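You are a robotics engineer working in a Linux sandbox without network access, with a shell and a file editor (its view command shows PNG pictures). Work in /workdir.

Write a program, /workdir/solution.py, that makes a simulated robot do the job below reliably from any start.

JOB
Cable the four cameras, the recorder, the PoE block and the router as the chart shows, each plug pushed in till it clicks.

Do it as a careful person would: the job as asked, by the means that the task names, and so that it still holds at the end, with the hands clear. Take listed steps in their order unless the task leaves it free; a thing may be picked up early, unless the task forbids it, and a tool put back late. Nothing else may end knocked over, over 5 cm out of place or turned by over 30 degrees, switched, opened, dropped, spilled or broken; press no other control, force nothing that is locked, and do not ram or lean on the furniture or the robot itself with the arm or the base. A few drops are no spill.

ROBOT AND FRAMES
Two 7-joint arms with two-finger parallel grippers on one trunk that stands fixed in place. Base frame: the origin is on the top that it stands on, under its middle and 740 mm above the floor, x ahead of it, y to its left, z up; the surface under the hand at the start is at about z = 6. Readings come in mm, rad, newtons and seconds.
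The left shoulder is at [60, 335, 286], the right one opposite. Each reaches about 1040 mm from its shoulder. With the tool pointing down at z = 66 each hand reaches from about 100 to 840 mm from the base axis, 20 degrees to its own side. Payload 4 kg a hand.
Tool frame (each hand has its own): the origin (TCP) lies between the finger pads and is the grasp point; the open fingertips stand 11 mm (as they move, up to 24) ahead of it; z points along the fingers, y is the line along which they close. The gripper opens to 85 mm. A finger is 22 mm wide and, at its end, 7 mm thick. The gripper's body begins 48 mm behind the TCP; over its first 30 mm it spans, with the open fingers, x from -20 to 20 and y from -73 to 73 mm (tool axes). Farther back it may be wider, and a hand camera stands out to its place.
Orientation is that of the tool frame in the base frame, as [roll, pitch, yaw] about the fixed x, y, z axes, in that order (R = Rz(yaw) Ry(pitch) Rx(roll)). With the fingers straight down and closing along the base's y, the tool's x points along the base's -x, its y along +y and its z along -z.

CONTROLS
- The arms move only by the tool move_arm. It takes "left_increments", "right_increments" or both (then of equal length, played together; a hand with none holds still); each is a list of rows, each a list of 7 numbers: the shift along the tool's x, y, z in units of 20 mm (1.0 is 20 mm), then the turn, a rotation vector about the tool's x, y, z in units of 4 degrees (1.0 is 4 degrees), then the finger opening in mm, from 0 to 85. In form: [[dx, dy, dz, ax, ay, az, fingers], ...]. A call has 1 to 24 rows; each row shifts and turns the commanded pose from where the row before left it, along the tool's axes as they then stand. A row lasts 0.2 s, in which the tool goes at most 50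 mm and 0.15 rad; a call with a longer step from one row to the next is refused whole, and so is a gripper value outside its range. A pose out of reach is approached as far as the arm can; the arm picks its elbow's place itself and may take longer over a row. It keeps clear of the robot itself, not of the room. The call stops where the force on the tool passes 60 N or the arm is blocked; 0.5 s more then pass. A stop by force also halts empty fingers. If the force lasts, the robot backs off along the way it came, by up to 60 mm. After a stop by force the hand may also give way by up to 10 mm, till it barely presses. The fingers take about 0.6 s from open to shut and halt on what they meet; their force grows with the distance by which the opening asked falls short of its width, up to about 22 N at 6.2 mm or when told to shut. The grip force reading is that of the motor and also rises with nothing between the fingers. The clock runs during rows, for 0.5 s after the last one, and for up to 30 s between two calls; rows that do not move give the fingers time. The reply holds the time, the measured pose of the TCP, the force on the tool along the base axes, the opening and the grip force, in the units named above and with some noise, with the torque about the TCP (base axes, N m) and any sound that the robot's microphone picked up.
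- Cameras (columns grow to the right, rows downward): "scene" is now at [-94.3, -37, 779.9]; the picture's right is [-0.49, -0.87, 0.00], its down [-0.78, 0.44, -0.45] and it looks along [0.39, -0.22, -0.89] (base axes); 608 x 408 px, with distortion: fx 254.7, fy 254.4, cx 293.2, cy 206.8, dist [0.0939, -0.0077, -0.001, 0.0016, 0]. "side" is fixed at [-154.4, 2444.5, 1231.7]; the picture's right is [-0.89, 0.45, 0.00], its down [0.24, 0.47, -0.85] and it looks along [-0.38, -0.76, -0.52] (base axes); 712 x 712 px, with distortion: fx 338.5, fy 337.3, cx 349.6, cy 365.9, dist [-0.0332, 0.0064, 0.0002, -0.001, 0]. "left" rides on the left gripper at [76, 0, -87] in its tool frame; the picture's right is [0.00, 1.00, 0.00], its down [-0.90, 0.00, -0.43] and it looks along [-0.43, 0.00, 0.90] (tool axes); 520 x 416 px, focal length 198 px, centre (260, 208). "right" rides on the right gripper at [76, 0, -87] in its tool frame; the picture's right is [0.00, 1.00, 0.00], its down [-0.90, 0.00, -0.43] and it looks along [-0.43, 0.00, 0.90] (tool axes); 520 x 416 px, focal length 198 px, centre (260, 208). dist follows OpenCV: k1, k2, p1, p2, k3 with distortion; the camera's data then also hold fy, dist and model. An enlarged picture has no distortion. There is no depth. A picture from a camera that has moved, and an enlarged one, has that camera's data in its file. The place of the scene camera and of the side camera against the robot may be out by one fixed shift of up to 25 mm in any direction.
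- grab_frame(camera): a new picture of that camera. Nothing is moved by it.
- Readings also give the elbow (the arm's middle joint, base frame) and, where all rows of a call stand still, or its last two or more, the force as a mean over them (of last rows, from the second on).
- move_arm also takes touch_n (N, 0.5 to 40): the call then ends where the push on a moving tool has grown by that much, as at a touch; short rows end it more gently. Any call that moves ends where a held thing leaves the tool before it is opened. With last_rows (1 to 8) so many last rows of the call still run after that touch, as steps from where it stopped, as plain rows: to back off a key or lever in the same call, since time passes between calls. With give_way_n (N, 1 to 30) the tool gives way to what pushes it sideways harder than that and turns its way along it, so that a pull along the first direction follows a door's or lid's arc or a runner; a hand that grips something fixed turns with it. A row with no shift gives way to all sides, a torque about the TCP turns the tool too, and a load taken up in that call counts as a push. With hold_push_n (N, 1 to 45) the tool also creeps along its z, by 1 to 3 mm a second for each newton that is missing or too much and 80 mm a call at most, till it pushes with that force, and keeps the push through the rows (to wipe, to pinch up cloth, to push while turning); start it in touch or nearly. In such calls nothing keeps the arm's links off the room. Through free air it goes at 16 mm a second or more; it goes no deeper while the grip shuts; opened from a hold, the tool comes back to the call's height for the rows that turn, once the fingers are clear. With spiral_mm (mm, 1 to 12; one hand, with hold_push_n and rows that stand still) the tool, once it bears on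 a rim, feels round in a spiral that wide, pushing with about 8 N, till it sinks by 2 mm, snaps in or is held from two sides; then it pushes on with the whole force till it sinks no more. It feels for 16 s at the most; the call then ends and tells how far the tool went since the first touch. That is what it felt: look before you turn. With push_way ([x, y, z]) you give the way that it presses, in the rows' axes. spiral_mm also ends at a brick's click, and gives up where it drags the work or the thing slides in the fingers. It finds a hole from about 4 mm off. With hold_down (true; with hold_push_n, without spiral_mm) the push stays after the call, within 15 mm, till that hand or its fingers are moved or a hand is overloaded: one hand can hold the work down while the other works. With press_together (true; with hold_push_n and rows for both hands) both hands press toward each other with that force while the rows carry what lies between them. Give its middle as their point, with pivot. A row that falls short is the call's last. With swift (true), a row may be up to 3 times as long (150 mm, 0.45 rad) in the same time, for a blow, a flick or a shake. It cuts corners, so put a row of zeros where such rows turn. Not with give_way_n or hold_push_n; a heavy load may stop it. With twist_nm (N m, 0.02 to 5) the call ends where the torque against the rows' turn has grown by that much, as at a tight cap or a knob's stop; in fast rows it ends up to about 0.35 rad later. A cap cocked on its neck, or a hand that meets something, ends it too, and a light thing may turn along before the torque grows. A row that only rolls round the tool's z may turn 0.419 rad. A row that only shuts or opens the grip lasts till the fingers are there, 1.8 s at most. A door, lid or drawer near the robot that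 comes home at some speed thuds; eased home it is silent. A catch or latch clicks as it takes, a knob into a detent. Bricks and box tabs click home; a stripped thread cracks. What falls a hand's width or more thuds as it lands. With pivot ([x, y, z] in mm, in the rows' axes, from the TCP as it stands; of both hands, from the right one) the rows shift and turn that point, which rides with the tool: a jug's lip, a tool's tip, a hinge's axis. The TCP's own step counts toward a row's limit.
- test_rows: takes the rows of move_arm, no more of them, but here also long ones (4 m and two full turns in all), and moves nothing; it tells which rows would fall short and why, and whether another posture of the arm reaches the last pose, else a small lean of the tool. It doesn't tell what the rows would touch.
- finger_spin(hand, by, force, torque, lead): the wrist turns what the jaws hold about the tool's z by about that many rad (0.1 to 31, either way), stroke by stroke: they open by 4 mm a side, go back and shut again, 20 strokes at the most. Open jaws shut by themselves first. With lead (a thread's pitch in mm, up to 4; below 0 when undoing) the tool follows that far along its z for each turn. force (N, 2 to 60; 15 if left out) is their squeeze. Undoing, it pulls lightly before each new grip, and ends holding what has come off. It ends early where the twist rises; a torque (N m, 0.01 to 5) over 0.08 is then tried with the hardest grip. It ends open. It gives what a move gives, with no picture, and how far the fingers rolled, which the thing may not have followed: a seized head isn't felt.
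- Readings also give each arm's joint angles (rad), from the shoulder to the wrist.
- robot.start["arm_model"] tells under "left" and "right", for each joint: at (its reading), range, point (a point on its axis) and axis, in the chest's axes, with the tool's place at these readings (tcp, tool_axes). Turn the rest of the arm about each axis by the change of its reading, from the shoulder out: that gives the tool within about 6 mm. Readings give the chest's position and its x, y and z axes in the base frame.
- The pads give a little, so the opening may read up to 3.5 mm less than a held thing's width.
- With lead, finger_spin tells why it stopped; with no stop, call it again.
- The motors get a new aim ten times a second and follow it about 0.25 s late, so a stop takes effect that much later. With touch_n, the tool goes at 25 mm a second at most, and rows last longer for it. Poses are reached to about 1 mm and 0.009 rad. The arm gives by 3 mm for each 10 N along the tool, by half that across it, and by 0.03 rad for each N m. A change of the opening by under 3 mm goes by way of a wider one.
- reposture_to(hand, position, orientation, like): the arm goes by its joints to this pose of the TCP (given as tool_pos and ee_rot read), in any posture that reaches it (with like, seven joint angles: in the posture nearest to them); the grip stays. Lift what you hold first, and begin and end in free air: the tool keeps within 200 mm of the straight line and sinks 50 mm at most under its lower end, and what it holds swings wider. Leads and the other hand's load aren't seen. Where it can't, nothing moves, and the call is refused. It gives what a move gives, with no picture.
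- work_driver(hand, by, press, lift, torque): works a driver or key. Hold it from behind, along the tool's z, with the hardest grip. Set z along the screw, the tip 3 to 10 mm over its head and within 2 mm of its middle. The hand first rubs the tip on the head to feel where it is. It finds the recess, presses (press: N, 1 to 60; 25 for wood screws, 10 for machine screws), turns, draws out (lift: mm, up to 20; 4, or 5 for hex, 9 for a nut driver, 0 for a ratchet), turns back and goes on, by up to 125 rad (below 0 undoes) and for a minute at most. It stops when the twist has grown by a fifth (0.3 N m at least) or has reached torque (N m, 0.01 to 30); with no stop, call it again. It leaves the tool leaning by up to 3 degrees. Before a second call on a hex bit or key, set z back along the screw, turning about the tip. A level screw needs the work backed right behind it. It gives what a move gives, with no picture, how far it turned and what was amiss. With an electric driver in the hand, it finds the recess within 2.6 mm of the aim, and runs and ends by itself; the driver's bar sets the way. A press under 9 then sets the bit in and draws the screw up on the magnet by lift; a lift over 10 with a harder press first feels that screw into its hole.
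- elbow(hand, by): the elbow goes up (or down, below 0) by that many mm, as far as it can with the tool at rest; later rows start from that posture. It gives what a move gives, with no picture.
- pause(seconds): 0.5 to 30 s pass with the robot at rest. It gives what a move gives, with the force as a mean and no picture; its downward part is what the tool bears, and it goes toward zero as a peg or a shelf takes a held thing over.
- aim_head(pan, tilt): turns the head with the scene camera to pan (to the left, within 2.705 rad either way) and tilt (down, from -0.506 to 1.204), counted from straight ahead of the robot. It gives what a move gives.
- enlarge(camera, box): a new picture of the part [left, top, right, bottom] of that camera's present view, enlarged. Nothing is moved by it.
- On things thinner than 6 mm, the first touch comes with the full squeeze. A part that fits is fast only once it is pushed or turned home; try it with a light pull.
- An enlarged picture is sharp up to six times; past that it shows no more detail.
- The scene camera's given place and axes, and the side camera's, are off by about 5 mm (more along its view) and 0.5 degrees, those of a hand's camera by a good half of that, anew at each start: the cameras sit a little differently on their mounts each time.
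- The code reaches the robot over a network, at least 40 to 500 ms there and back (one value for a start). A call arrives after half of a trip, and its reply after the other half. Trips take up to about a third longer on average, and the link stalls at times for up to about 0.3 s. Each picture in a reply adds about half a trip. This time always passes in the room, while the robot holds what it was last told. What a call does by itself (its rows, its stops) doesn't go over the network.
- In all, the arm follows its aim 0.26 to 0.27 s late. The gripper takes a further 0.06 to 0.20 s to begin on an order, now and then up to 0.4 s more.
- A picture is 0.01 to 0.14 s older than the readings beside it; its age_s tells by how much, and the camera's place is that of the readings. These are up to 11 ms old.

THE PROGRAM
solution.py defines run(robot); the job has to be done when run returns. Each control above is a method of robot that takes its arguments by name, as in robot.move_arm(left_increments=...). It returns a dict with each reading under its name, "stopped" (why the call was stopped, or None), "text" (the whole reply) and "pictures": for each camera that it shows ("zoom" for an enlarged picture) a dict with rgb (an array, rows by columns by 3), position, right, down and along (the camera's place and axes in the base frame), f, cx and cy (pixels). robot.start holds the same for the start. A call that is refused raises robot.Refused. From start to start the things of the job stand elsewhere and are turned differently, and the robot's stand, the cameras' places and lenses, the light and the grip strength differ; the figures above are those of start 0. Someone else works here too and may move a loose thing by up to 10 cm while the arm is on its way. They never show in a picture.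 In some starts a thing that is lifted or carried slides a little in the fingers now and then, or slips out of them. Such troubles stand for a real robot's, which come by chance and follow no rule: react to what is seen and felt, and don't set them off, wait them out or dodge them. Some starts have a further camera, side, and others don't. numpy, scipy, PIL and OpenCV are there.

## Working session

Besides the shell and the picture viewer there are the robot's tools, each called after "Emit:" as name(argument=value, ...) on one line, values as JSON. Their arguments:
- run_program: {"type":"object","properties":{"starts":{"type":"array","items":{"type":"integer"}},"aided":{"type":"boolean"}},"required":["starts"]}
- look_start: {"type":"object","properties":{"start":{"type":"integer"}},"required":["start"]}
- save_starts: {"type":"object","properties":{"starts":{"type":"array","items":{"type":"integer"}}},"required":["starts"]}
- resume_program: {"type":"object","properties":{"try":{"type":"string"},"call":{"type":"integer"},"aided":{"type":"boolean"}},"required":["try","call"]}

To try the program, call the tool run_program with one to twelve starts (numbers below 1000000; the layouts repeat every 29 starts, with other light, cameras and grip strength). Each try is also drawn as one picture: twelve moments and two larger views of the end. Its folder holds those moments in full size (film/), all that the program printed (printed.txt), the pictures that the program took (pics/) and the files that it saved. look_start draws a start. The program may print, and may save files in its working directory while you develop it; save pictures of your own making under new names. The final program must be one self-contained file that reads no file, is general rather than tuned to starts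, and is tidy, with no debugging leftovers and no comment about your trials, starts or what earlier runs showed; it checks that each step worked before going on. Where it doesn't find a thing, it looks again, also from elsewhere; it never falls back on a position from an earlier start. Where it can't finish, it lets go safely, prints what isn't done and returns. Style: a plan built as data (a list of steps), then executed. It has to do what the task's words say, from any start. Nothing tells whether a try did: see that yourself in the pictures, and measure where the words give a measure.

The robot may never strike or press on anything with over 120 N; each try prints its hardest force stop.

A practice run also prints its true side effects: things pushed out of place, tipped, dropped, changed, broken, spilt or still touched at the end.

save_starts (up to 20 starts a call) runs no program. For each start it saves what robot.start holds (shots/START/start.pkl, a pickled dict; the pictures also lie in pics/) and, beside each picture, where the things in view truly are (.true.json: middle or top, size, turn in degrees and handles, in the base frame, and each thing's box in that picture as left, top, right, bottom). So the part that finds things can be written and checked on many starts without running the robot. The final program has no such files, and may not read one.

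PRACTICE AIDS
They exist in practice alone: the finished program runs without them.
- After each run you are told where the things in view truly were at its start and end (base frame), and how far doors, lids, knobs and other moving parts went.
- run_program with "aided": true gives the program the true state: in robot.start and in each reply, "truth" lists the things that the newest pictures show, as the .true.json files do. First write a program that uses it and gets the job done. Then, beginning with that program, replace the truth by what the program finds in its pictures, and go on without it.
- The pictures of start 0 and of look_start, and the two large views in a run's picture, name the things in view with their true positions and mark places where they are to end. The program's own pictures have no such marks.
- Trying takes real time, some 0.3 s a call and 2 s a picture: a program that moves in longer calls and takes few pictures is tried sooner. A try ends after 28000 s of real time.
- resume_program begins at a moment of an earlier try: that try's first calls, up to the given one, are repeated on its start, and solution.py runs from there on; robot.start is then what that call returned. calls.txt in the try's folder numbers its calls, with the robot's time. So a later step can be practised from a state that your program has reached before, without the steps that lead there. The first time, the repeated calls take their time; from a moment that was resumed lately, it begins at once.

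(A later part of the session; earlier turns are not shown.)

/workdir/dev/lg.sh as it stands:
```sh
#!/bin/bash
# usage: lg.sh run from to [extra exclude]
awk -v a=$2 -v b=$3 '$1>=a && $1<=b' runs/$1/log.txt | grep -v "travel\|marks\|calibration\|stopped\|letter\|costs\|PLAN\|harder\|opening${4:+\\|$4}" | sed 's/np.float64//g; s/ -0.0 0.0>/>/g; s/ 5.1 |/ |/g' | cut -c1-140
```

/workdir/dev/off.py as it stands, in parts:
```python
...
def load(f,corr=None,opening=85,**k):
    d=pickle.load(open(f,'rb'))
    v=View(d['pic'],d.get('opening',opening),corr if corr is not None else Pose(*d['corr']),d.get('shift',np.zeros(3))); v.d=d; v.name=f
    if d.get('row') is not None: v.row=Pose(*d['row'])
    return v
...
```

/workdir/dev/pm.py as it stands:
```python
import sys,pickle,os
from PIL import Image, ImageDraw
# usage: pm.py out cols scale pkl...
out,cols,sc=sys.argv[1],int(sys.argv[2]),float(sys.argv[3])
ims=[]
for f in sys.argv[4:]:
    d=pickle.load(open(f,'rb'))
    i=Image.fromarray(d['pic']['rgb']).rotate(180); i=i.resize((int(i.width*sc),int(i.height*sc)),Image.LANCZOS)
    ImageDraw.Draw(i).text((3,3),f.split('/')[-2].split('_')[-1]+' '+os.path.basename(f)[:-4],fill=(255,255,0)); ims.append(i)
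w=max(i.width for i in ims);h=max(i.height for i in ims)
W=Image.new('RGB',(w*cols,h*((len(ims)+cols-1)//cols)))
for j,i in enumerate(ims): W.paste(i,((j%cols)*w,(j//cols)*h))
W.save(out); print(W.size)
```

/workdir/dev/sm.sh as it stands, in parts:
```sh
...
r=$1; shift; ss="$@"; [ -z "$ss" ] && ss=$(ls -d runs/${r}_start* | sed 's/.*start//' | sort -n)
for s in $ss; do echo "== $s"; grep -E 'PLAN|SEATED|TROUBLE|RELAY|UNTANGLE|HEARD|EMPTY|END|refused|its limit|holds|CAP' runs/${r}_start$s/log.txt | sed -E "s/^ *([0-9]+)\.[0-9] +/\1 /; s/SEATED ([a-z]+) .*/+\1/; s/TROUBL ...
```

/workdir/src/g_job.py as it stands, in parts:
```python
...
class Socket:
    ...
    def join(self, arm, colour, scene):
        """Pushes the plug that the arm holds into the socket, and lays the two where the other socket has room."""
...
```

```bash
cd /workdir && dev/lg.sh 026_start6 829 1240 | head -120
```

```text
 829.6 SEATED red camera B
 829.6 ADVANCE purple ['router 2', 'PoE block uplink'] call 324
 829.6    reposture left [-1.61, 0.49, -1.74, 1.57, 0.48, 1.66, 2.33] 3 31.13
 840.4    reposture right [-1.68, 0.53, -2.1, 2.05, 0.46, 1.4, 2.57] 2 34.94
 850.6 #76 survey
 850.6 plugs purple [(0.65, <-107.2 -227.7 4.7 | -19.8>), (0.6, <-76.6 -141.1 4.7 | -19.9>)]
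 850.6 pick 0.12 router 2 <-76.6 -141.1 4.7 | -19.9> True ('right', 0)
 855.9 #77 above_purple
 858.3 #78 behind_purple
 858.3 inspect purple <-76.3 -140.6 4.3 | -19.8 0.1 -0.1> 0.73 0.58 0.68
 858.3 grip (28, 13, (5.499999999999999), 0.0)
 864.9 take right 13.3 [2.65, 0.66, -0.68] [0.4, -0.5, 3.3]
 866.5 #79 held_purple
 866.5 held purple <0.2 0.4 0.4 | 0.3 0.5 0.4> 0.71 0.98 front 4.61
 866.5 way <-42.3 -264.0 44.7 | -0.0>
 898.8 #80 held_purple
 898.8 held purple <0.2 0.1 0.2 | 0.1 -0.3 0.2> 0.74 0.95 front 4.39
 902.2 poke [0.0, 0.0] [-0.59, -2.69, -0.57] [0.2, 0.5, -0.5] 0
 906.5 poke [0.0, 0.0] [11.77, 0.18, -0.58] [-0.8, -1.1, 0.7] 1
 910.5 SEATED purple router 2
 910.5 ADVANCE purple ['PoE block uplink'] call 349
 912.8 #81 survey
 912.8 plugs purple [(0.68, <-53.6 -387.4 4.7 | -21.0>)]
 912.8 pick 1.12 PoE block uplink <-53.6 -387.4 4.7 | -21.0> True ('right', 0)
 912.8    reposture right [-1.2, 0.52, -1.11, 2.1, 0.61, 0.9, 2.51] 2 37.66
 921.7 #82 above_purple
 923.9 #83 behind_purple
 923.9 inspect purple <-53.2 -387.4 3.7 | -21.1 -0.2 1.0> 0.74 0.58 0.7
 923.9 grip (19, 13, (5.499999999999999), 1.125)
 928.0 touched [0.85, 1.04, 10.52]
 928.8 TROUBLE something lay in the fingers' way
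 935.8 ADVANCE purple ['PoE block uplink'] call 362
 937.8 #84 survey
 937.8 plugs purple [(0.68, <-53.4 -387.1 4.7 | -21.1>)]
 937.8 pick 4.62 PoE block uplink <-53.4 -387.1 4.7 | -21.1> True ('right', 0)
 942.2 #85 above_purple
 944.4 #86 behind_purple
 944.4 inspect purple <-53.3 -387.1 4.0 | -21.1 -0.2 2.0> 0.74 0.64 0.7
 944.4 grip (19, 13, (5.499999999999999), 1.125)
 948.6 touched [-0.67, -0.1, 9.92]
 949.5 TROUBLE something lay in the fingers' way
 956.5 ADVANCE purple ['PoE block uplink'] call 373
 958.4 #87 survey
 958.4 plugs purple [(0.68, <-53.6 -387.3 4.7 | -21.2>)]
 958.4 pick 7.5 PoE block uplink <-53.6 -387.3 4.7 | -21.2> False None
 962.8 #88 above_purple
 962.8 grip False
 962.8 RELAY right 16 5 -12.0 to <-80.1 -361.1 4.7 | -0.0>
 972.0 take right 4.1 [1.52, -0.48, 0.79] [-0.3, 0.1, -0.6]
 985.8 ADVANCE purple ['PoE block uplink'] call 386
 987.9 #89 survey
 987.9 plugs purple [(0.67, <-58.8 -382.6 4.7 | -22.8>)]
 987.9 pick 8.0 PoE block uplink <-58.8 -382.6 4.7 | -22.8> True ('right', 0)
 992.2 #90 above_purple
 994.6 #91 behind_purple
 994.6 inspect purple <-58.9 -382.4 4.4 | -23.0 0.1 1.4> 0.74 0.55 0.69
 994.6 grip (28, 13, (5.499999999999999), 0.0)
 999.2 touched [0.78, -1.45, 4.62]
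1000.1 TROUBLE something lay in the fingers' way
1007.6 ADVANCE purple ['PoE block uplink'] call 397
1009.5 #92 survey
1009.5 plugs purple [(0.67, <-58.7 -382.8 4.7 | -23.1>)]
1009.5 pick 11.5 PoE block uplink <-58.7 -382.8 4.7 | -23.1> False None
1013.7 #93 above_purple
1013.7 grip False
1013.7 RELAY right 16 5 -12.0 to <-80.1 -361.1 4.7 | -0.0>
1023.2 take right 4.2 [-0.46, 1.0, 0.59] [0.2, 0.7, -0.8]
1036.5 ADVANCE black ['recorder LAN', 'router 1'] call 410
1039.0 #94 survey
1039.0 plugs black []
1039.0    reposture right [-2.03, 0.36, -1.65, 1.89, -2.77, -1.3, 0.26] 2 37.75
1054.3 #95 survey
1054.3 plugs black [(0.62, <-35.9 -476.2 4.7 | 10.3>), (0.6, <-19.9 -566.3 4.7 | 10.8>)]
1054.3 pick 0.12 router 1 <-19.9 -566.3 4.7 | 10.8> True ('right', 0)
1054.3    reposture right [0.07, 0.76, 1.23, 1.81, 2.36, -1.17, 1.62] 4 5.95
1092.9 #96 above_black
1095.6 #97 behind_black
1095.6 inspect black <-27.7 -569.0 16.2 | 13.7 4.8 -0.5> 0.46 0.31 0.46
1095.6 grip (19, 13, (5.499999999999999), 3)
1102.0 take right 0.0 [-2.43, -1.41, 1.13] [-0.2, 0.5, 0.0]
1102.0 TROUBLE the fingers did not shut on the thing as they should
1108.9 ADVANCE black ['recorder LAN', 'router 1'] call 435
1112.2 #98 survey
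1112.2 plugs black []
1115.9 #99 survey
1115.9 plugs black [(0.6, <-19.9 -566.5 4.7 | 11.2>), (0.48, <-44.4 -478.6 4.7 | 13.5>)]
1115.9 pick 0.94 recorder LAN <-44.4 -478.6 4.7 | 13.5> True ('right', -10)
1115.9    reposture right [0.37, 0.74, 1.29, 1.92, 2.54, -1.15, 1.4] 2 8.65
1128.5 #100 above_black
1131.0 #101 behind_black
1131.0 inspect black <-44.3 -478.5 20.8 | 13.6 7.2 0.7> 0.45 0.34 0.44
1131.0 grip (28, 13, (3.589870045663768), 0.0)
1137.4 take right 0.0 [1.25, -0.81, 0.62] [0.6, -0.4, -1.2]
1137.4 TROUBLE the fingers did not shut on the thing as they should
1144.2 ADVANCE black ['recorder LAN', 'router 1'] call 450
1146.8 #102 survey
1146.8 plugs black []
1146.8    reposture right [0.73, 0.35, 1.88, 1.94, 2.79, -1.33, 1.26] 2 37.75
1153.1 #103 survey
1153.1 plugs black [(0.64, <-35.6 -476.4 4.7 | 10.3>), (0.61, <-19.6 -566.5 4.7 | 11.0>)]
1153.1 pick 4.12 router 1 <-19.6 -566.5 4.7 | 11.0> True ('right', 0)
1162.8 #104 above_black
1165.5 #105 behind_black
1165.5 inspect black <-28.1 -569.0 16.5 | 14.2 4.8 2.5> 0.47 0.31 0.45
1165.5 grip (19, 13, (5.499999999999999), 3)
1171.5 take right 0.0 [-1.6, -2.85, 2.27] [-0.6, -0.3, 0.6]
1171.5 TROUBLE the fingers did not shut on the thing as they should
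1178.6 ADVANCE black ['recorder LAN', 'router 1'] call 465
1182.7 #106 survey
1182.7 plugs black []
1186.3 #107 survey
1186.3 plugs black [(0.62, <-19.9 -566.3 4.7 | 10.9>), (0.47, <-44.3 -478.4 4.7 | 13.7>)]
1186.3 pick 4.94 recorder LAN <-44.3 -478.4 4.7 | 13.7> True ('right', -10)
1195.5 #108 above_black
1197.7 #109 behind_black
1197.7 inspect black <-44.9 -478.4 22.0 | 13.6 7.6 1.2> 0.45 0.37 0.44
1197.7 grip (28, 13, (3.589870045663768), 0.0)
1203.7 take right 0.0 [2.13, -0.29, -1.51] [-0.4, -0.2, -0.2]
1203.7 TROUBLE the fingers did not shut on the thing as they should
1210.5 ADVANCE black ['recorder LAN', 'router 1'] call 478
```

```bash
cd /workdir && mkdir -p v && python3 dev/pm.py v/a.png 3 1.0 runs/026_start6/081_* runs/026_start6/082_* runs/026_start6/083_* runs/026_start6/095_* runs/026_start6/096_* runs/026_start6/097_*; python3 - <<'E'
import pickle
d=pickle.load(open('/workdir/runs/026_start6/097_behind_black.pkl','rb'))
print(d['row'])
for t in d['truth']: print(t)
E
```

```text
(1560, 832)
(array([ 3.64656732e+02, -4.69396926e+01,  3.23051716e-01]), array([[ 0.99999856, -0.00169659,  0.        ],
       [ 0.00169659,  0.99999856,  0.        ],
       [ 0.        ,  0.        ,  1.        ]]))
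{'name': 'white patch lead', 'centre': [271.0, 55.0, 9.0], 'corners': [[264.0, 129.0, 7.0], [264.0, -19.0, 9.0], [334.0, -47.0, 16.0], [334.0, 157.0, 14.0]], 'top_z': 16.0}
{'name': 'first white patch plug', 'centre': [355.0, 157.0, 14.0], 'size': [13.0, 10.0, 45.0], 'yaw': -90.0, 'tilt': 90, 'foot_top_z': [9.0, 19.0]}
{'name': 'second white patch plug', 'centre': [355.0, -47.0, 16.0], 'size': [13.0, 10.0, 45.0], 'yaw': -90.0, 'tilt': 90, 'foot_top_z': [11.0, 21.0]}
{'name': 'red patch lead', 'centre': [264.0, -19.0, 11.0], 'corners': [[218.0, -55.0, 8.0], [334.0, -79.0, 16.0], [341.0, 48.0, 13.0], [225.0, 15.0, 8.0]], 'top_z': 16.0}
{'name': 'first red patch plug', 'centre': [362.0, 51.0, 11.0], 'size': [13.0, 10.0, 45.0], 'yaw': -80.0, 'tilt': 86, 'foot_top_z': [5.0, 18.0]}
{'name': 'second red patch plug', 'centre': [355.0, -79.0, 16.0], 'size': [13.0, 10.0, 45.0], 'yaw': -90.0, 'tilt': 90, 'foot_top_z': [11.0, 21.0]}
{'name': 'orange patch lead', 'centre': [272.0, -52.0, 7.0], 'corners': [[227.0, -92.0, 5.0], [334.0, -111.0, 16.0], [358.0, 7.0, 9.0], [230.0, -22.0, 3.0]], 'top_z': 16.0}
{'name': 'first orange patch plug', 'centre': [379.0, 10.0, 9.0], 'size': [13.0, 10.0, 45.0], 'yaw': -81.0, 'tilt': 91, 'foot_top_z': [3.0, 15.0]}
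{'name': 'second orange patch plug', 'centre': [355.0, -111.0, 16.0], 'size': [13.0, 10.0, 45.0], 'yaw': -90.0, 'tilt': 90, 'foot_top_z': [11.0, 21.0]}
{'name': 'black patch lead', 'centre': [243.0, -585.0, 3.0], 'corners': [[193.0, -559.0, 3.0], [205.0, -627.0, 3.0], [325.0, -618.0, 5.0], [309.0, -527.0, 5.0]], 'top_z': 5.0}
{'name': 'first black patch plug', 'centre': [330.0, -523.0, 5.0], 'size': [13.0, 10.0, 45.0], 'yaw': -80.0, 'tilt': 90, 'foot_top_z': [0.0, 10.0]}
{'name': 'second black patch plug', 'centre': [346.0, -614.0, 5.0], 'size': [13.0, 10.0, 45.0], 'yaw': -80.0, 'tilt': 90, 'foot_top_z': [0.0, 10.0]}
{'name': 'purple patch lead', 'centre': [239.0, -350.0, 7.0], 'corners': [[184.0, -367.0, 3.0], [284.0, -433.0, 5.0], [334.0, -311.0, 16.0], [213.0, -303.0, 5.0]], 'top_z': 16.0}
{'name': 'first purple patch plug', 'centre': [355.0, -311.0, 16.0], 'size': [13.0, 10.0, 45.0], 'yaw': -90.0, 'tilt': 90, 'foot_top_z': [11.0, 21.0]}
{'name': 'second purple patch plug', 'centre': [303.0, -443.0, 5.0], 'size': [13.0, 10.0, 45.0], 'yaw': -118.0, 'tilt': 90, 'foot_top_z': [0.0, 10.0]}
{'name': 'pink patch lead', 'centre': [261.0, -515.0, 11.0], 'corners': [[218.0, -480.0, 7.0], [217.0, -552.0, 8.0], [334.0, -577.0, 14.0], [334.0, -451.0, 16.0]], 'top_z': 16.0}
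```

View /workdir/v/a.png

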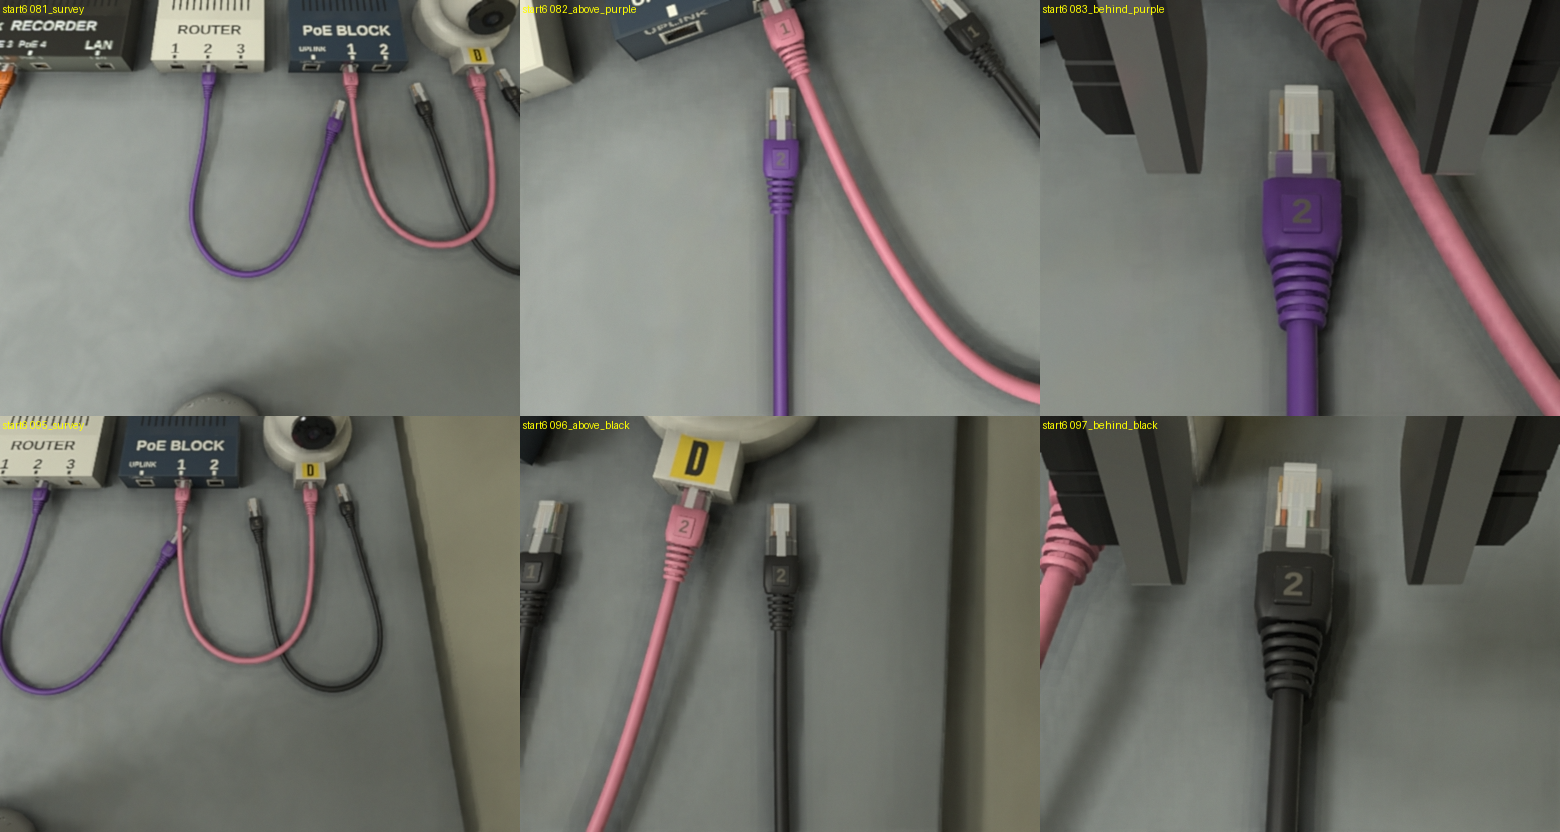

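```bash
cd /workdir && cat > dev/tr.py <<'E'
import sys,re,glob,collections
# tr.py run pattern : lists troubles with the last pictures
run,pat=sys.argv[1],sys.argv[2]
cnt=collections.Counter()
for d in sorted(glob.glob(f'runs/{run}_start*'),key=lambda s:int(s.split('start')[1])):
    pics=[];last={}
    for l in open(d+'/log.txt'):
        l=l.replace('np.float64','').replace(' -0.0 0.0>','>')
        w=l.split()
        if len(w)<2: continue
        if w[1].startswith('#'): pics.append(w[1][1:]+w[2][0])
        if w[1]=='ADVANCE': last={'adv':' '.join(w[2:-2])}; pics=[]
        if w[1] in('touched','take','inspect','RELAY','grip','held'): last[w[1]]=' '.join(w[2:])
        if w[1]=='TROUBLE':
            cnt[re.sub('white|orange|red|black|pink|purple|left|right','X',' '.join(w[2:]))]+=1
            if re.search(pat,l):
                print(d.split('start')[1],w[0],last.get('adv','')[:28],'|',' '.join(pics[-3:]),'|',' '.join(f'{k}:{last[k][:48]}' for k in sys.argv[3:] if k in last))
if pat=='NONE':
    for k,v in cnt.most_common(): print(v,k)
E
python3 dev/tr.py 026 NONE; python3 dev/tr.py 026 "fingers' way" touched grip | grep -v "^4 .*orange" | sed 's/(5.49999*)/5.5/' | cut -c1-130
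```

```text
75 something lay in the fingers' way
57 the X arm has no room for its way
14 the fingers did not shut on the thing as they should
9 the X plug cannot be laid elsewhere
8 a cable was caught on its way
8 the X plug does not sit well in the fingers
5 the X hand lost what it held
5 the socket of camera B does not sit well in the fingers
3 the socket of camera C found no flat place
3 no hand reaches the X plug
1 the X plug is no longer where it was seen
1 the X hand did not get where it was sent
1 the X plug has turned in the fingers
1 749.7 purple ['PoE block uplink'] | 60s 61a 62b | touched:[0.34, 0.18, 8.82] grip:(19, 13, 1.5, 3)
1 774.8 purple ['PoE block uplink'] | 63s 64a 65b | touched:[0.76, -0.76, 8.52] grip:(19, 13, 1.5, 3)
1 882.4 red ['camera B', 'recorder P | 74s 75a 76b | touched:[0.4, 0.19, 9.32] grip:(19, 13, 5.5, 1.125)
1 1327.7 red ['camera B'] | 102s 103a 104b | touched:[0.64, 0.17, 2.72] grip:None
4 1544.1 red ['camera B'] | 144s 145a 146b | touched:[0.58, -0.15, 3.92] grip:None
4 1566.0 red ['camera B'] | 147s 148a | touched:[-0.04, 0.22, 3.05] grip:False
4 1592.7 red ['camera B'] | 149s 150a 151b | touched:[-0.85, -0.07, 4.32] grip:None
4 1803.0 black ['recorder LAN'] | 163s 164a 165b | touched:[0.03, 0.18, 3.92] grip:(19, 13, 1.5, 3)
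4 1824.1 black ['recorder LAN'] | 166s 167a 168b | touched:[-0.06, 0.3, 4.42] grip:(19, 13, 1.5, 3)
4 1882.6 black ['recorder LAN'] | 171s 172a 173b | touched:[0.38, -0.97, 3.92] grip:(19, 13, 1.5, 3)
5 242.6 white ['camera A'] | 25s 26a 27b | grip:None
5 349.6 white ['camera A'] | 31s 32a 33b | grip:(19, 13, 1.5, 3)
5 452.4 orange ['camera C', 'recorde | 39s 40a 41b | touched:[0.46, -0.78, 8.82] grip:(19, 13, 1.5, 3)
5 475.5 orange ['camera C', 'recorde | 42s 43a 44b | touched:[0.6, -0.36, 18.32] grip:None
5 497.6 orange ['camera C', 'recorde | 45s 46a | touched:[1.21, -0.25, 5.65] grip:False
5 1768.1 orange ['camera C'] | 135s 136a | touched:[0.3, 1.58, 3.45] grip:False
5 1793.3 orange ['camera C'] | 137s 138a 139b | touched:[2.18, -0.66, 3.62] grip:None
5 1815.1 orange ['camera C'] | 140s 141a | touched:[0.91, 1.36, 3.75] grip:False
5 1840.0 orange ['camera C'] | 142s 143a 144b | touched:[-0.26, 0.54, 3.62] grip:None
5 1864.2 orange ['camera C'] | 145s 146a 147b | touched:[-0.98, 1.25, 3.02] grip:None
5 1888.6 orange ['camera C'] | 148s 149a 150b | touched:[0.82, 0.04, 2.12] grip:None
6 333.8 white ['camera A', 'recorder | 34s 35a 36b | touched:[0.07, 0.61, 9.32] grip:(28, 13, 5.5, 0.0)
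6 928.8 purple ['PoE block uplink'] | 81s 82a 83b | touched:[0.85, 1.04, 10.52] grip:(19, 13, 5.5, 1.125)
6 949.5 purple ['PoE block uplink'] | 84s 85a 86b | touched:[-0.67, -0.1, 9.92] grip:(19, 13, 5.5, 1.125)
6 1000.1 purple ['PoE block uplink'] | 89s 90a 91b | touched:[0.78, -1.45, 4.62] grip:(28, 13, 5.5, 0.0)
6 1359.0 purple ['PoE block uplink'] | 119s 120a 121b | touched:[-0.63, 0.1, 12.02] grip:(19, 13, 1.5, 3)
6 1408.4 purple ['PoE block uplink'] | 124s 125a 126b | touched:[-0.19, -2.28, 11.82] grip:(19, 13, 1.5, 3)
6 1428.0 purple ['PoE block uplink'] | 127s 128a 129b | touched:[-0.67, 0.57, 14.92] grip:(19, 13, 5.5, 1.125)
6 1596.9 purple ['PoE block uplink'] | 144s 145a 146b | touched:[1.9, 0.5, 10.92] grip:(19, 13, 5.5, 1.125)
6 1649.3 purple ['PoE block uplink'] | 149s 150a 151b | touched:[1.29, 2.01, 5.22] grip:(19, 13, 1.5, 3)
6 1670.9 purple ['PoE block uplink'] | 152s 153a 154b | touched:[-1.39, 0.34, 3.92] grip:(19, 13, 1.5, 3)
6 1722.0 purple ['PoE block uplink'] | 157s 158a 159b | touched:[1.57, 0.31, 6.82] grip:(19, 13, 5.5, 1.125)
6 1772.8 purple ['PoE block uplink'] | 162s 163a 164b | touched:[0.21, -2.33, 12.72] grip:(28, 13, 5.5, 0.0)
9 267.7 orange ['camera C'] | 30s 31a 32b | touched:[-1.12, -0.26, 7.12] grip:None
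9 514.4 orange ['camera C'] | 47s 48a | touched:[0.32, -1.02, 6.65] grip:False
9 617.0 red ['camera B', 'recorder P | 55s 56a 57b | touched:[-1.35, 1.08, 1.37] grip:(19, 13, (2.090409908839253), 3)
9 991.5 black ['recorder LAN'] | 80s 81a 82b | touched:[0.43, 0.55, 2.72] grip:(19, 13, 1.5, 3)
9 1015.5 black ['recorder LAN'] | 83s 84a 85b | touched:[-0.2, 0.24, 4.12] grip:(19, 13, 1.5, 3)
9 1038.0 black ['recorder LAN'] | 86s 87a 88b | touched:[-0.12, 0.65, 3.92] grip:(19, 13, 1.5, 3)
9 1061.6 black ['recorder LAN'] | 89s 90a | touched:[-0.32, 0.36, 1.95] grip:False
9 1368.1 purple ['router 2'] | 111s 112a 113b | touched:[0.51, 0.48, 10.52] grip:(19, 13, 1.5, 3)
9 1388.3 purple ['router 2'] | 114s 115a 116b | touched:[0.7, 1.11, 9.62] grip:(19, 13, 1.5, 3)
9 1438.7 purple ['router 2'] | 119s 120a 121b | touched:[0.75, -0.27, 10.32] grip:(19, 13, 1.5, 3)
9 1557.3 orange ['camera C'] | 128s 129s 130a | touched:[0.41, 0.48, 10.75] grip:False
9 1645.3 orange ['camera C'] | 134s 135a 136b | grip:False
9 1673.4 orange ['camera C'] | 137s 138a | touched:[0.37, -0.46, 3.65] grip:False
9 1696.0 orange ['camera C'] | 139s 140a | touched:[2.5, 0.46, 4.65] grip:False
10 1491.5 purple ['PoE block uplink'] | 110s 111a 112b | touched:[-0.06, -0.06, 11.37] grip:(23, 13, (3.589870045663768), 0.625)
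10 1523.1 purple ['PoE block uplink'] | 113s 114a 115b | touched:[0.68, -0.32, 11.37] grip:(23, 13, (3.589870045663768), 0.625)
14 257.8 orange ['camera C', 'recorde | 29s 30a 31b | touched:[0.59, -0.07, 9.12] grip:(19, 13, 1.5, 3)
14 1135.5 pink ['PoE block 1'] | 81s 82a 83b | touched:[-0.21, 0.61, 7.82] grip:(28, 13, 5.5, 0.0)
14 1160.6 pink ['PoE block 1'] | 84s 85a | touched:[0.79, -0.14, 3.69] grip:False
14 1185.3 pink ['PoE block 1'] | 86s 87a 88b | touched:[0.35, -2.8, 3.92] grip:(19, 13, 1.5, 3)
14 1209.1 pink ['PoE block 1'] | 89s 90a 91b | touched:[0.35, 0.67, 3.82] grip:(19, 13, 1.5, 3)
17 1106.1 black ['recorder LAN', 'rout | 100s 101a 102b | touched:[0.3, -0.75, 3.38] grip:(28, 13, (3.589870045663768), 0.0)
17 1429.2 pink ['PoE block 1'] | 126s 127a 128b | touched:[-0.38, 0.63, 3.37] grip:(28, 13, (3.589870045663768), 0.0)
```

```bash
cd /workdir && cat > dev/pp.sh <<'E'
#!/bin/bash
# pp.sh run cols scale start:num ...
r=$1;c=$2;s=$3;shift 3; f=""
for a in "$@"; do f="$f $(ls runs/${r}_start${a%%:*}/$(printf %03d ${a##*:})_*.pkl)"; done
python3 dev/pm.py v/a.png $c $s $f
E
chmod +x dev/pp.sh; dev/pp.sh 026 5 0.72 1:61 1:75 1:103 4:145 4:164 5:26 5:40 5:136 6:35 6:120 9:31 9:56 9:81 9:112 10:111 14:30 14:82 17:101 17:127 9:48
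```

```text
(1870, 1196)
```

View /workdir/v/a.png

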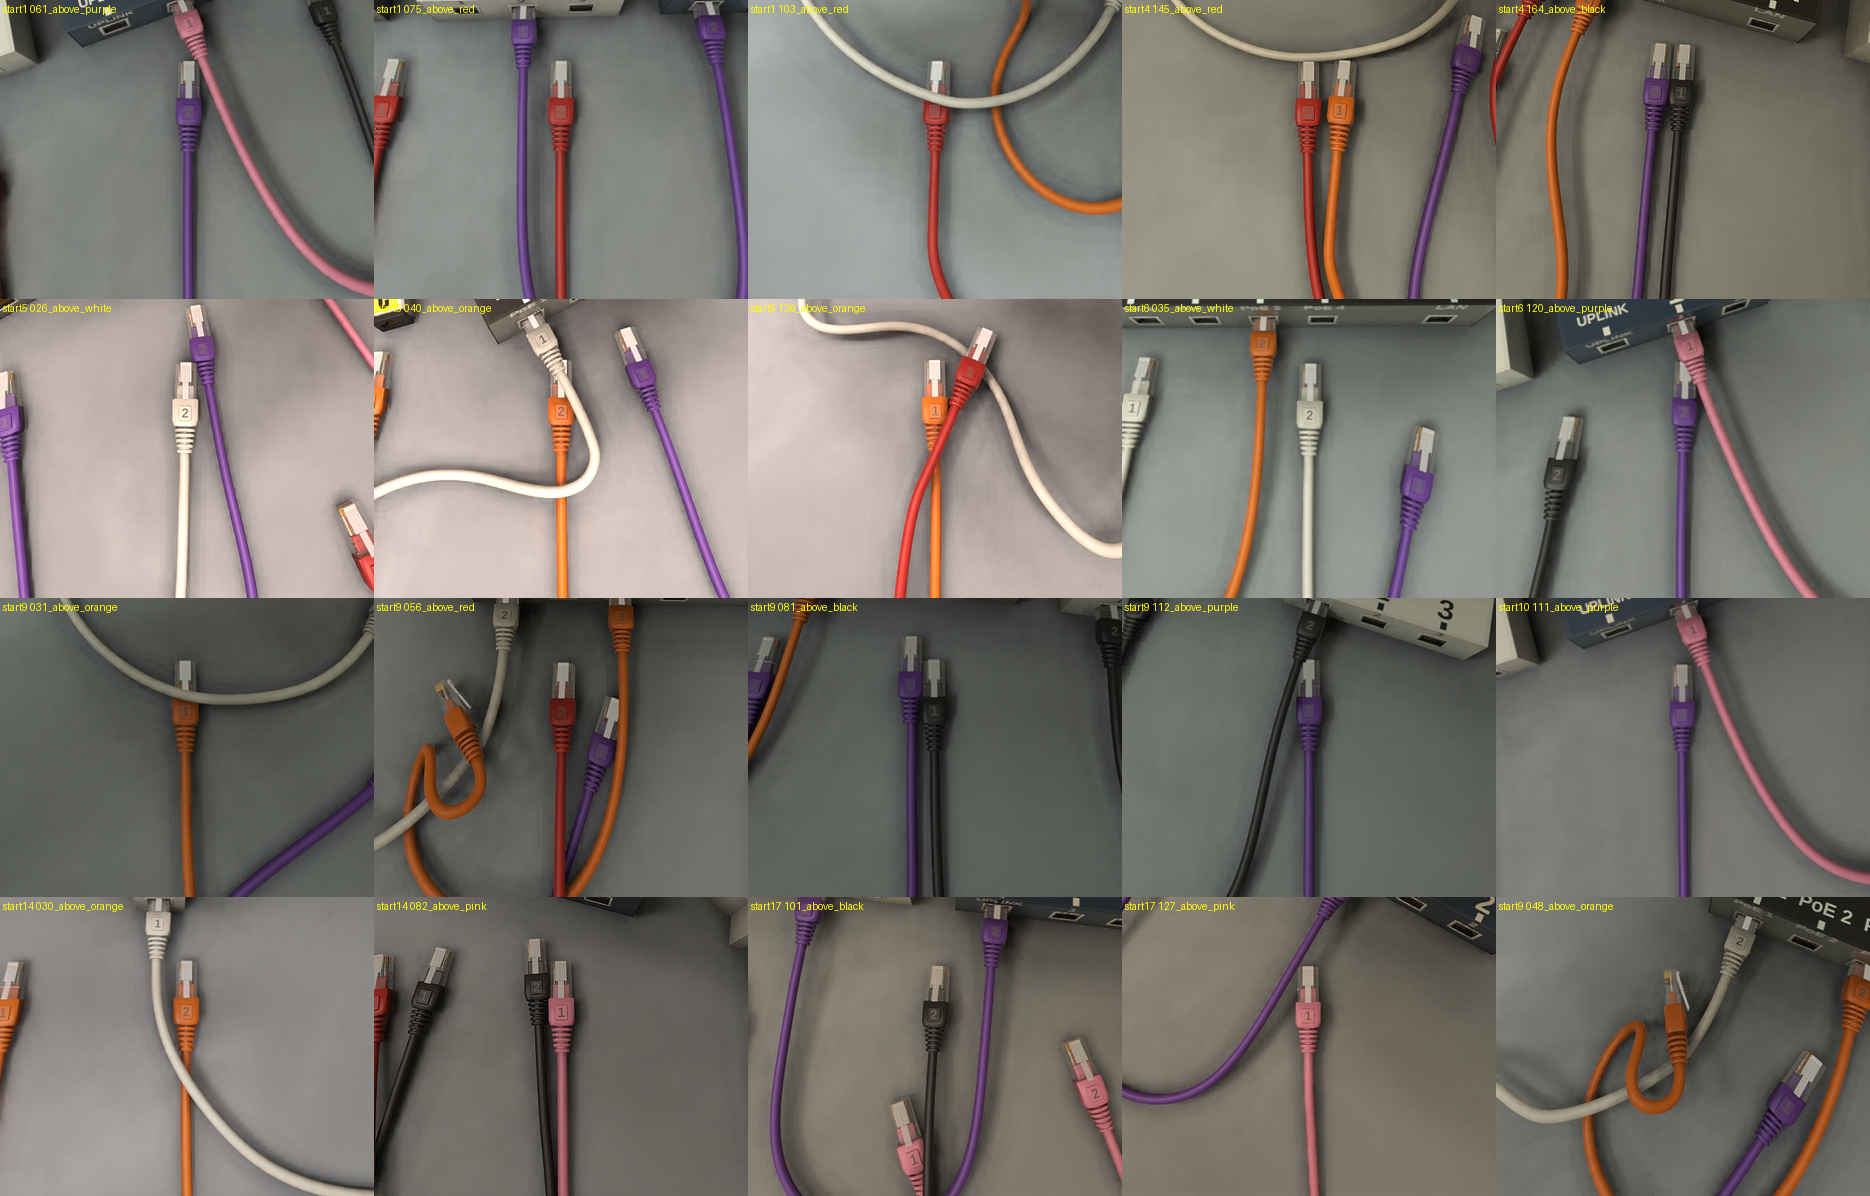

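```bash
cd /workdir && dev/lg.sh 026_start4 60 130 "socket <" | head -40;  dev/lg.sh 026_start4 345 540 "socket <" | head -60; dev/pp.sh 026 5 0.72 4:14 4:15 4:16 4:17 4:19 4:20 4:40 4:41 4:42 4:43 4:44 4:45 4:46 4:47 4:48
```

```text
  69.2 #11 survey
  75.0 #12 survey
  82.0 #13 survey
  92.5 #14 sockets
  98.9 #15 socket
  98.9 socket near <142.0 89.6 13.8 | 5.9 5.1 -3.8> 0.74 lean 20
 104.8 take left 20.8 [0.7, 0.0, 0.54] [0.3, 0.3, 1.0]
 109.7 #16 raised
 113.1 TROUBLE the left hand lost what it held
 118.3 #17 sockets
 125.1 #18 socket
 125.1 socket near <68.6 90.5 18.9 | 33.5 14.7 -15.3> 0.5 lean 10
 349.3 #40 sockets
 355.2 SLIDE [17.55, 97.92, 7.79] [0.05, 45.0, 0.0] [-0.09, 0.26, -0.2]
 358.8 slid [-0.09, 45.46, 0.0] [0.1, -1.5, 3.5]
 363.1 #41 sockets
 369.0 SLIDE [18.08, 133.62, 7.79] [0.01, 11.38, 0.0] [-0.42, 0.46, -0.3]
 370.4 slid [0.98, 9.66, -0.5] [0.0, -2.3, 4.5]
 374.4 #42 sockets
 380.6 SLIDE [19.28, 140.25, 7.79] [0.01, 4.75, 0.0] [-0.17, 0.26, -0.5]
 381.6 slid [0.53, 2.86, -0.6] [0.0, -1.6, 3.9]
 385.6 #43 sockets
 391.8 SLIDE [20.32, 142.62, 7.79] [0.0, 2.38, 0.0] [0.62, 0.74, -0.2]
 392.6 slid [0.32, 1.64, -0.2] [-0.6, -0.8, 2.5]
 396.6 #44 sockets
 402.8 #45 socket
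 402.8 socket near <38.2 113.4 14.2 | -20.2 3.9 -15.0> 0.76 lean 10
 408.6 take left 22.3 [0.29, -0.3, 0.24] [0.2, 1.0, 1.1]
 416.0 landed <8.9 69.8 14.2 | -0.3 -0.2 0.0> [1.0, 0.1, 0.0]
 422.4 landed <7.8 101.2 14.0 | 0.1 -0.0 0.2> [2.6, 0.0, -0.9]
 428.1 landed <7.5 86.2 13.9 | 0.1 0.2 -0.2> [0.9, 0.1, 0.6]
 429.6 TROUBLE the socket of camera C found no flat place
 440.6 #46 sockets
 440.6    reposture left [-0.19, 0.67, -1.27, 1.47, -2.5, -1.46, 0.62] 2 24.95
 460.5 #47 socket
 460.5 socket near <38.3 115.6 7.4 | -99.2 -14.5 1.6> 0.7 lean 0
 464.6 touched [0.32, -0.33, 8.42]
 465.4 TROUBLE something lay in the fingers' way
 476.1 #48 sockets
 482.1 SLIDE [17.35, 137.32, 7.79] [0.01, 7.68, 0.0] [-0.14, 0.19, 0.2]
 483.3 slid [0.46, 5.99, -0.4] [0.1, -0.5, 3.1]
 487.6 #49 sockets
 493.7 SLIDE [18.53, 137.69, 7.79] [0.01, 7.31, 0.0] [0.19, -0.26, -0.6]
 494.9 slid [0.89, 4.84, -0.5] [-0.3, -1.9, 3.7]
 499.1 #50 sockets
 505.3 SLIDE [18.33, 138.26, 7.79] [0.01, 6.74, 0.0] [-0.12, 0.75, -0.5]
 506.5 slid [0.08, 5.25, -0.4] [-0.1, -2.2, 3.9]
 510.8 #51 sockets
 516.9 SLIDE [18.19, 138.76, 7.79] [0.01, 6.24, 0.0] [0.26, 0.72, -0.4]
 518.0 slid [0.56, 5.02, -0.5] [0.2, -0.7, 4.6]
 522.2 #52 sockets
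 531.1 #53 socket
 531.1 socket near <39.5 117.2 7.7 | -100.1 -13.9 1.0> 0.72 lean 0
 535.3 touched [-0.25, 0.33, 5.02]
 536.1 TROUBLE something lay in the fingers' way
(1870, 897)
```

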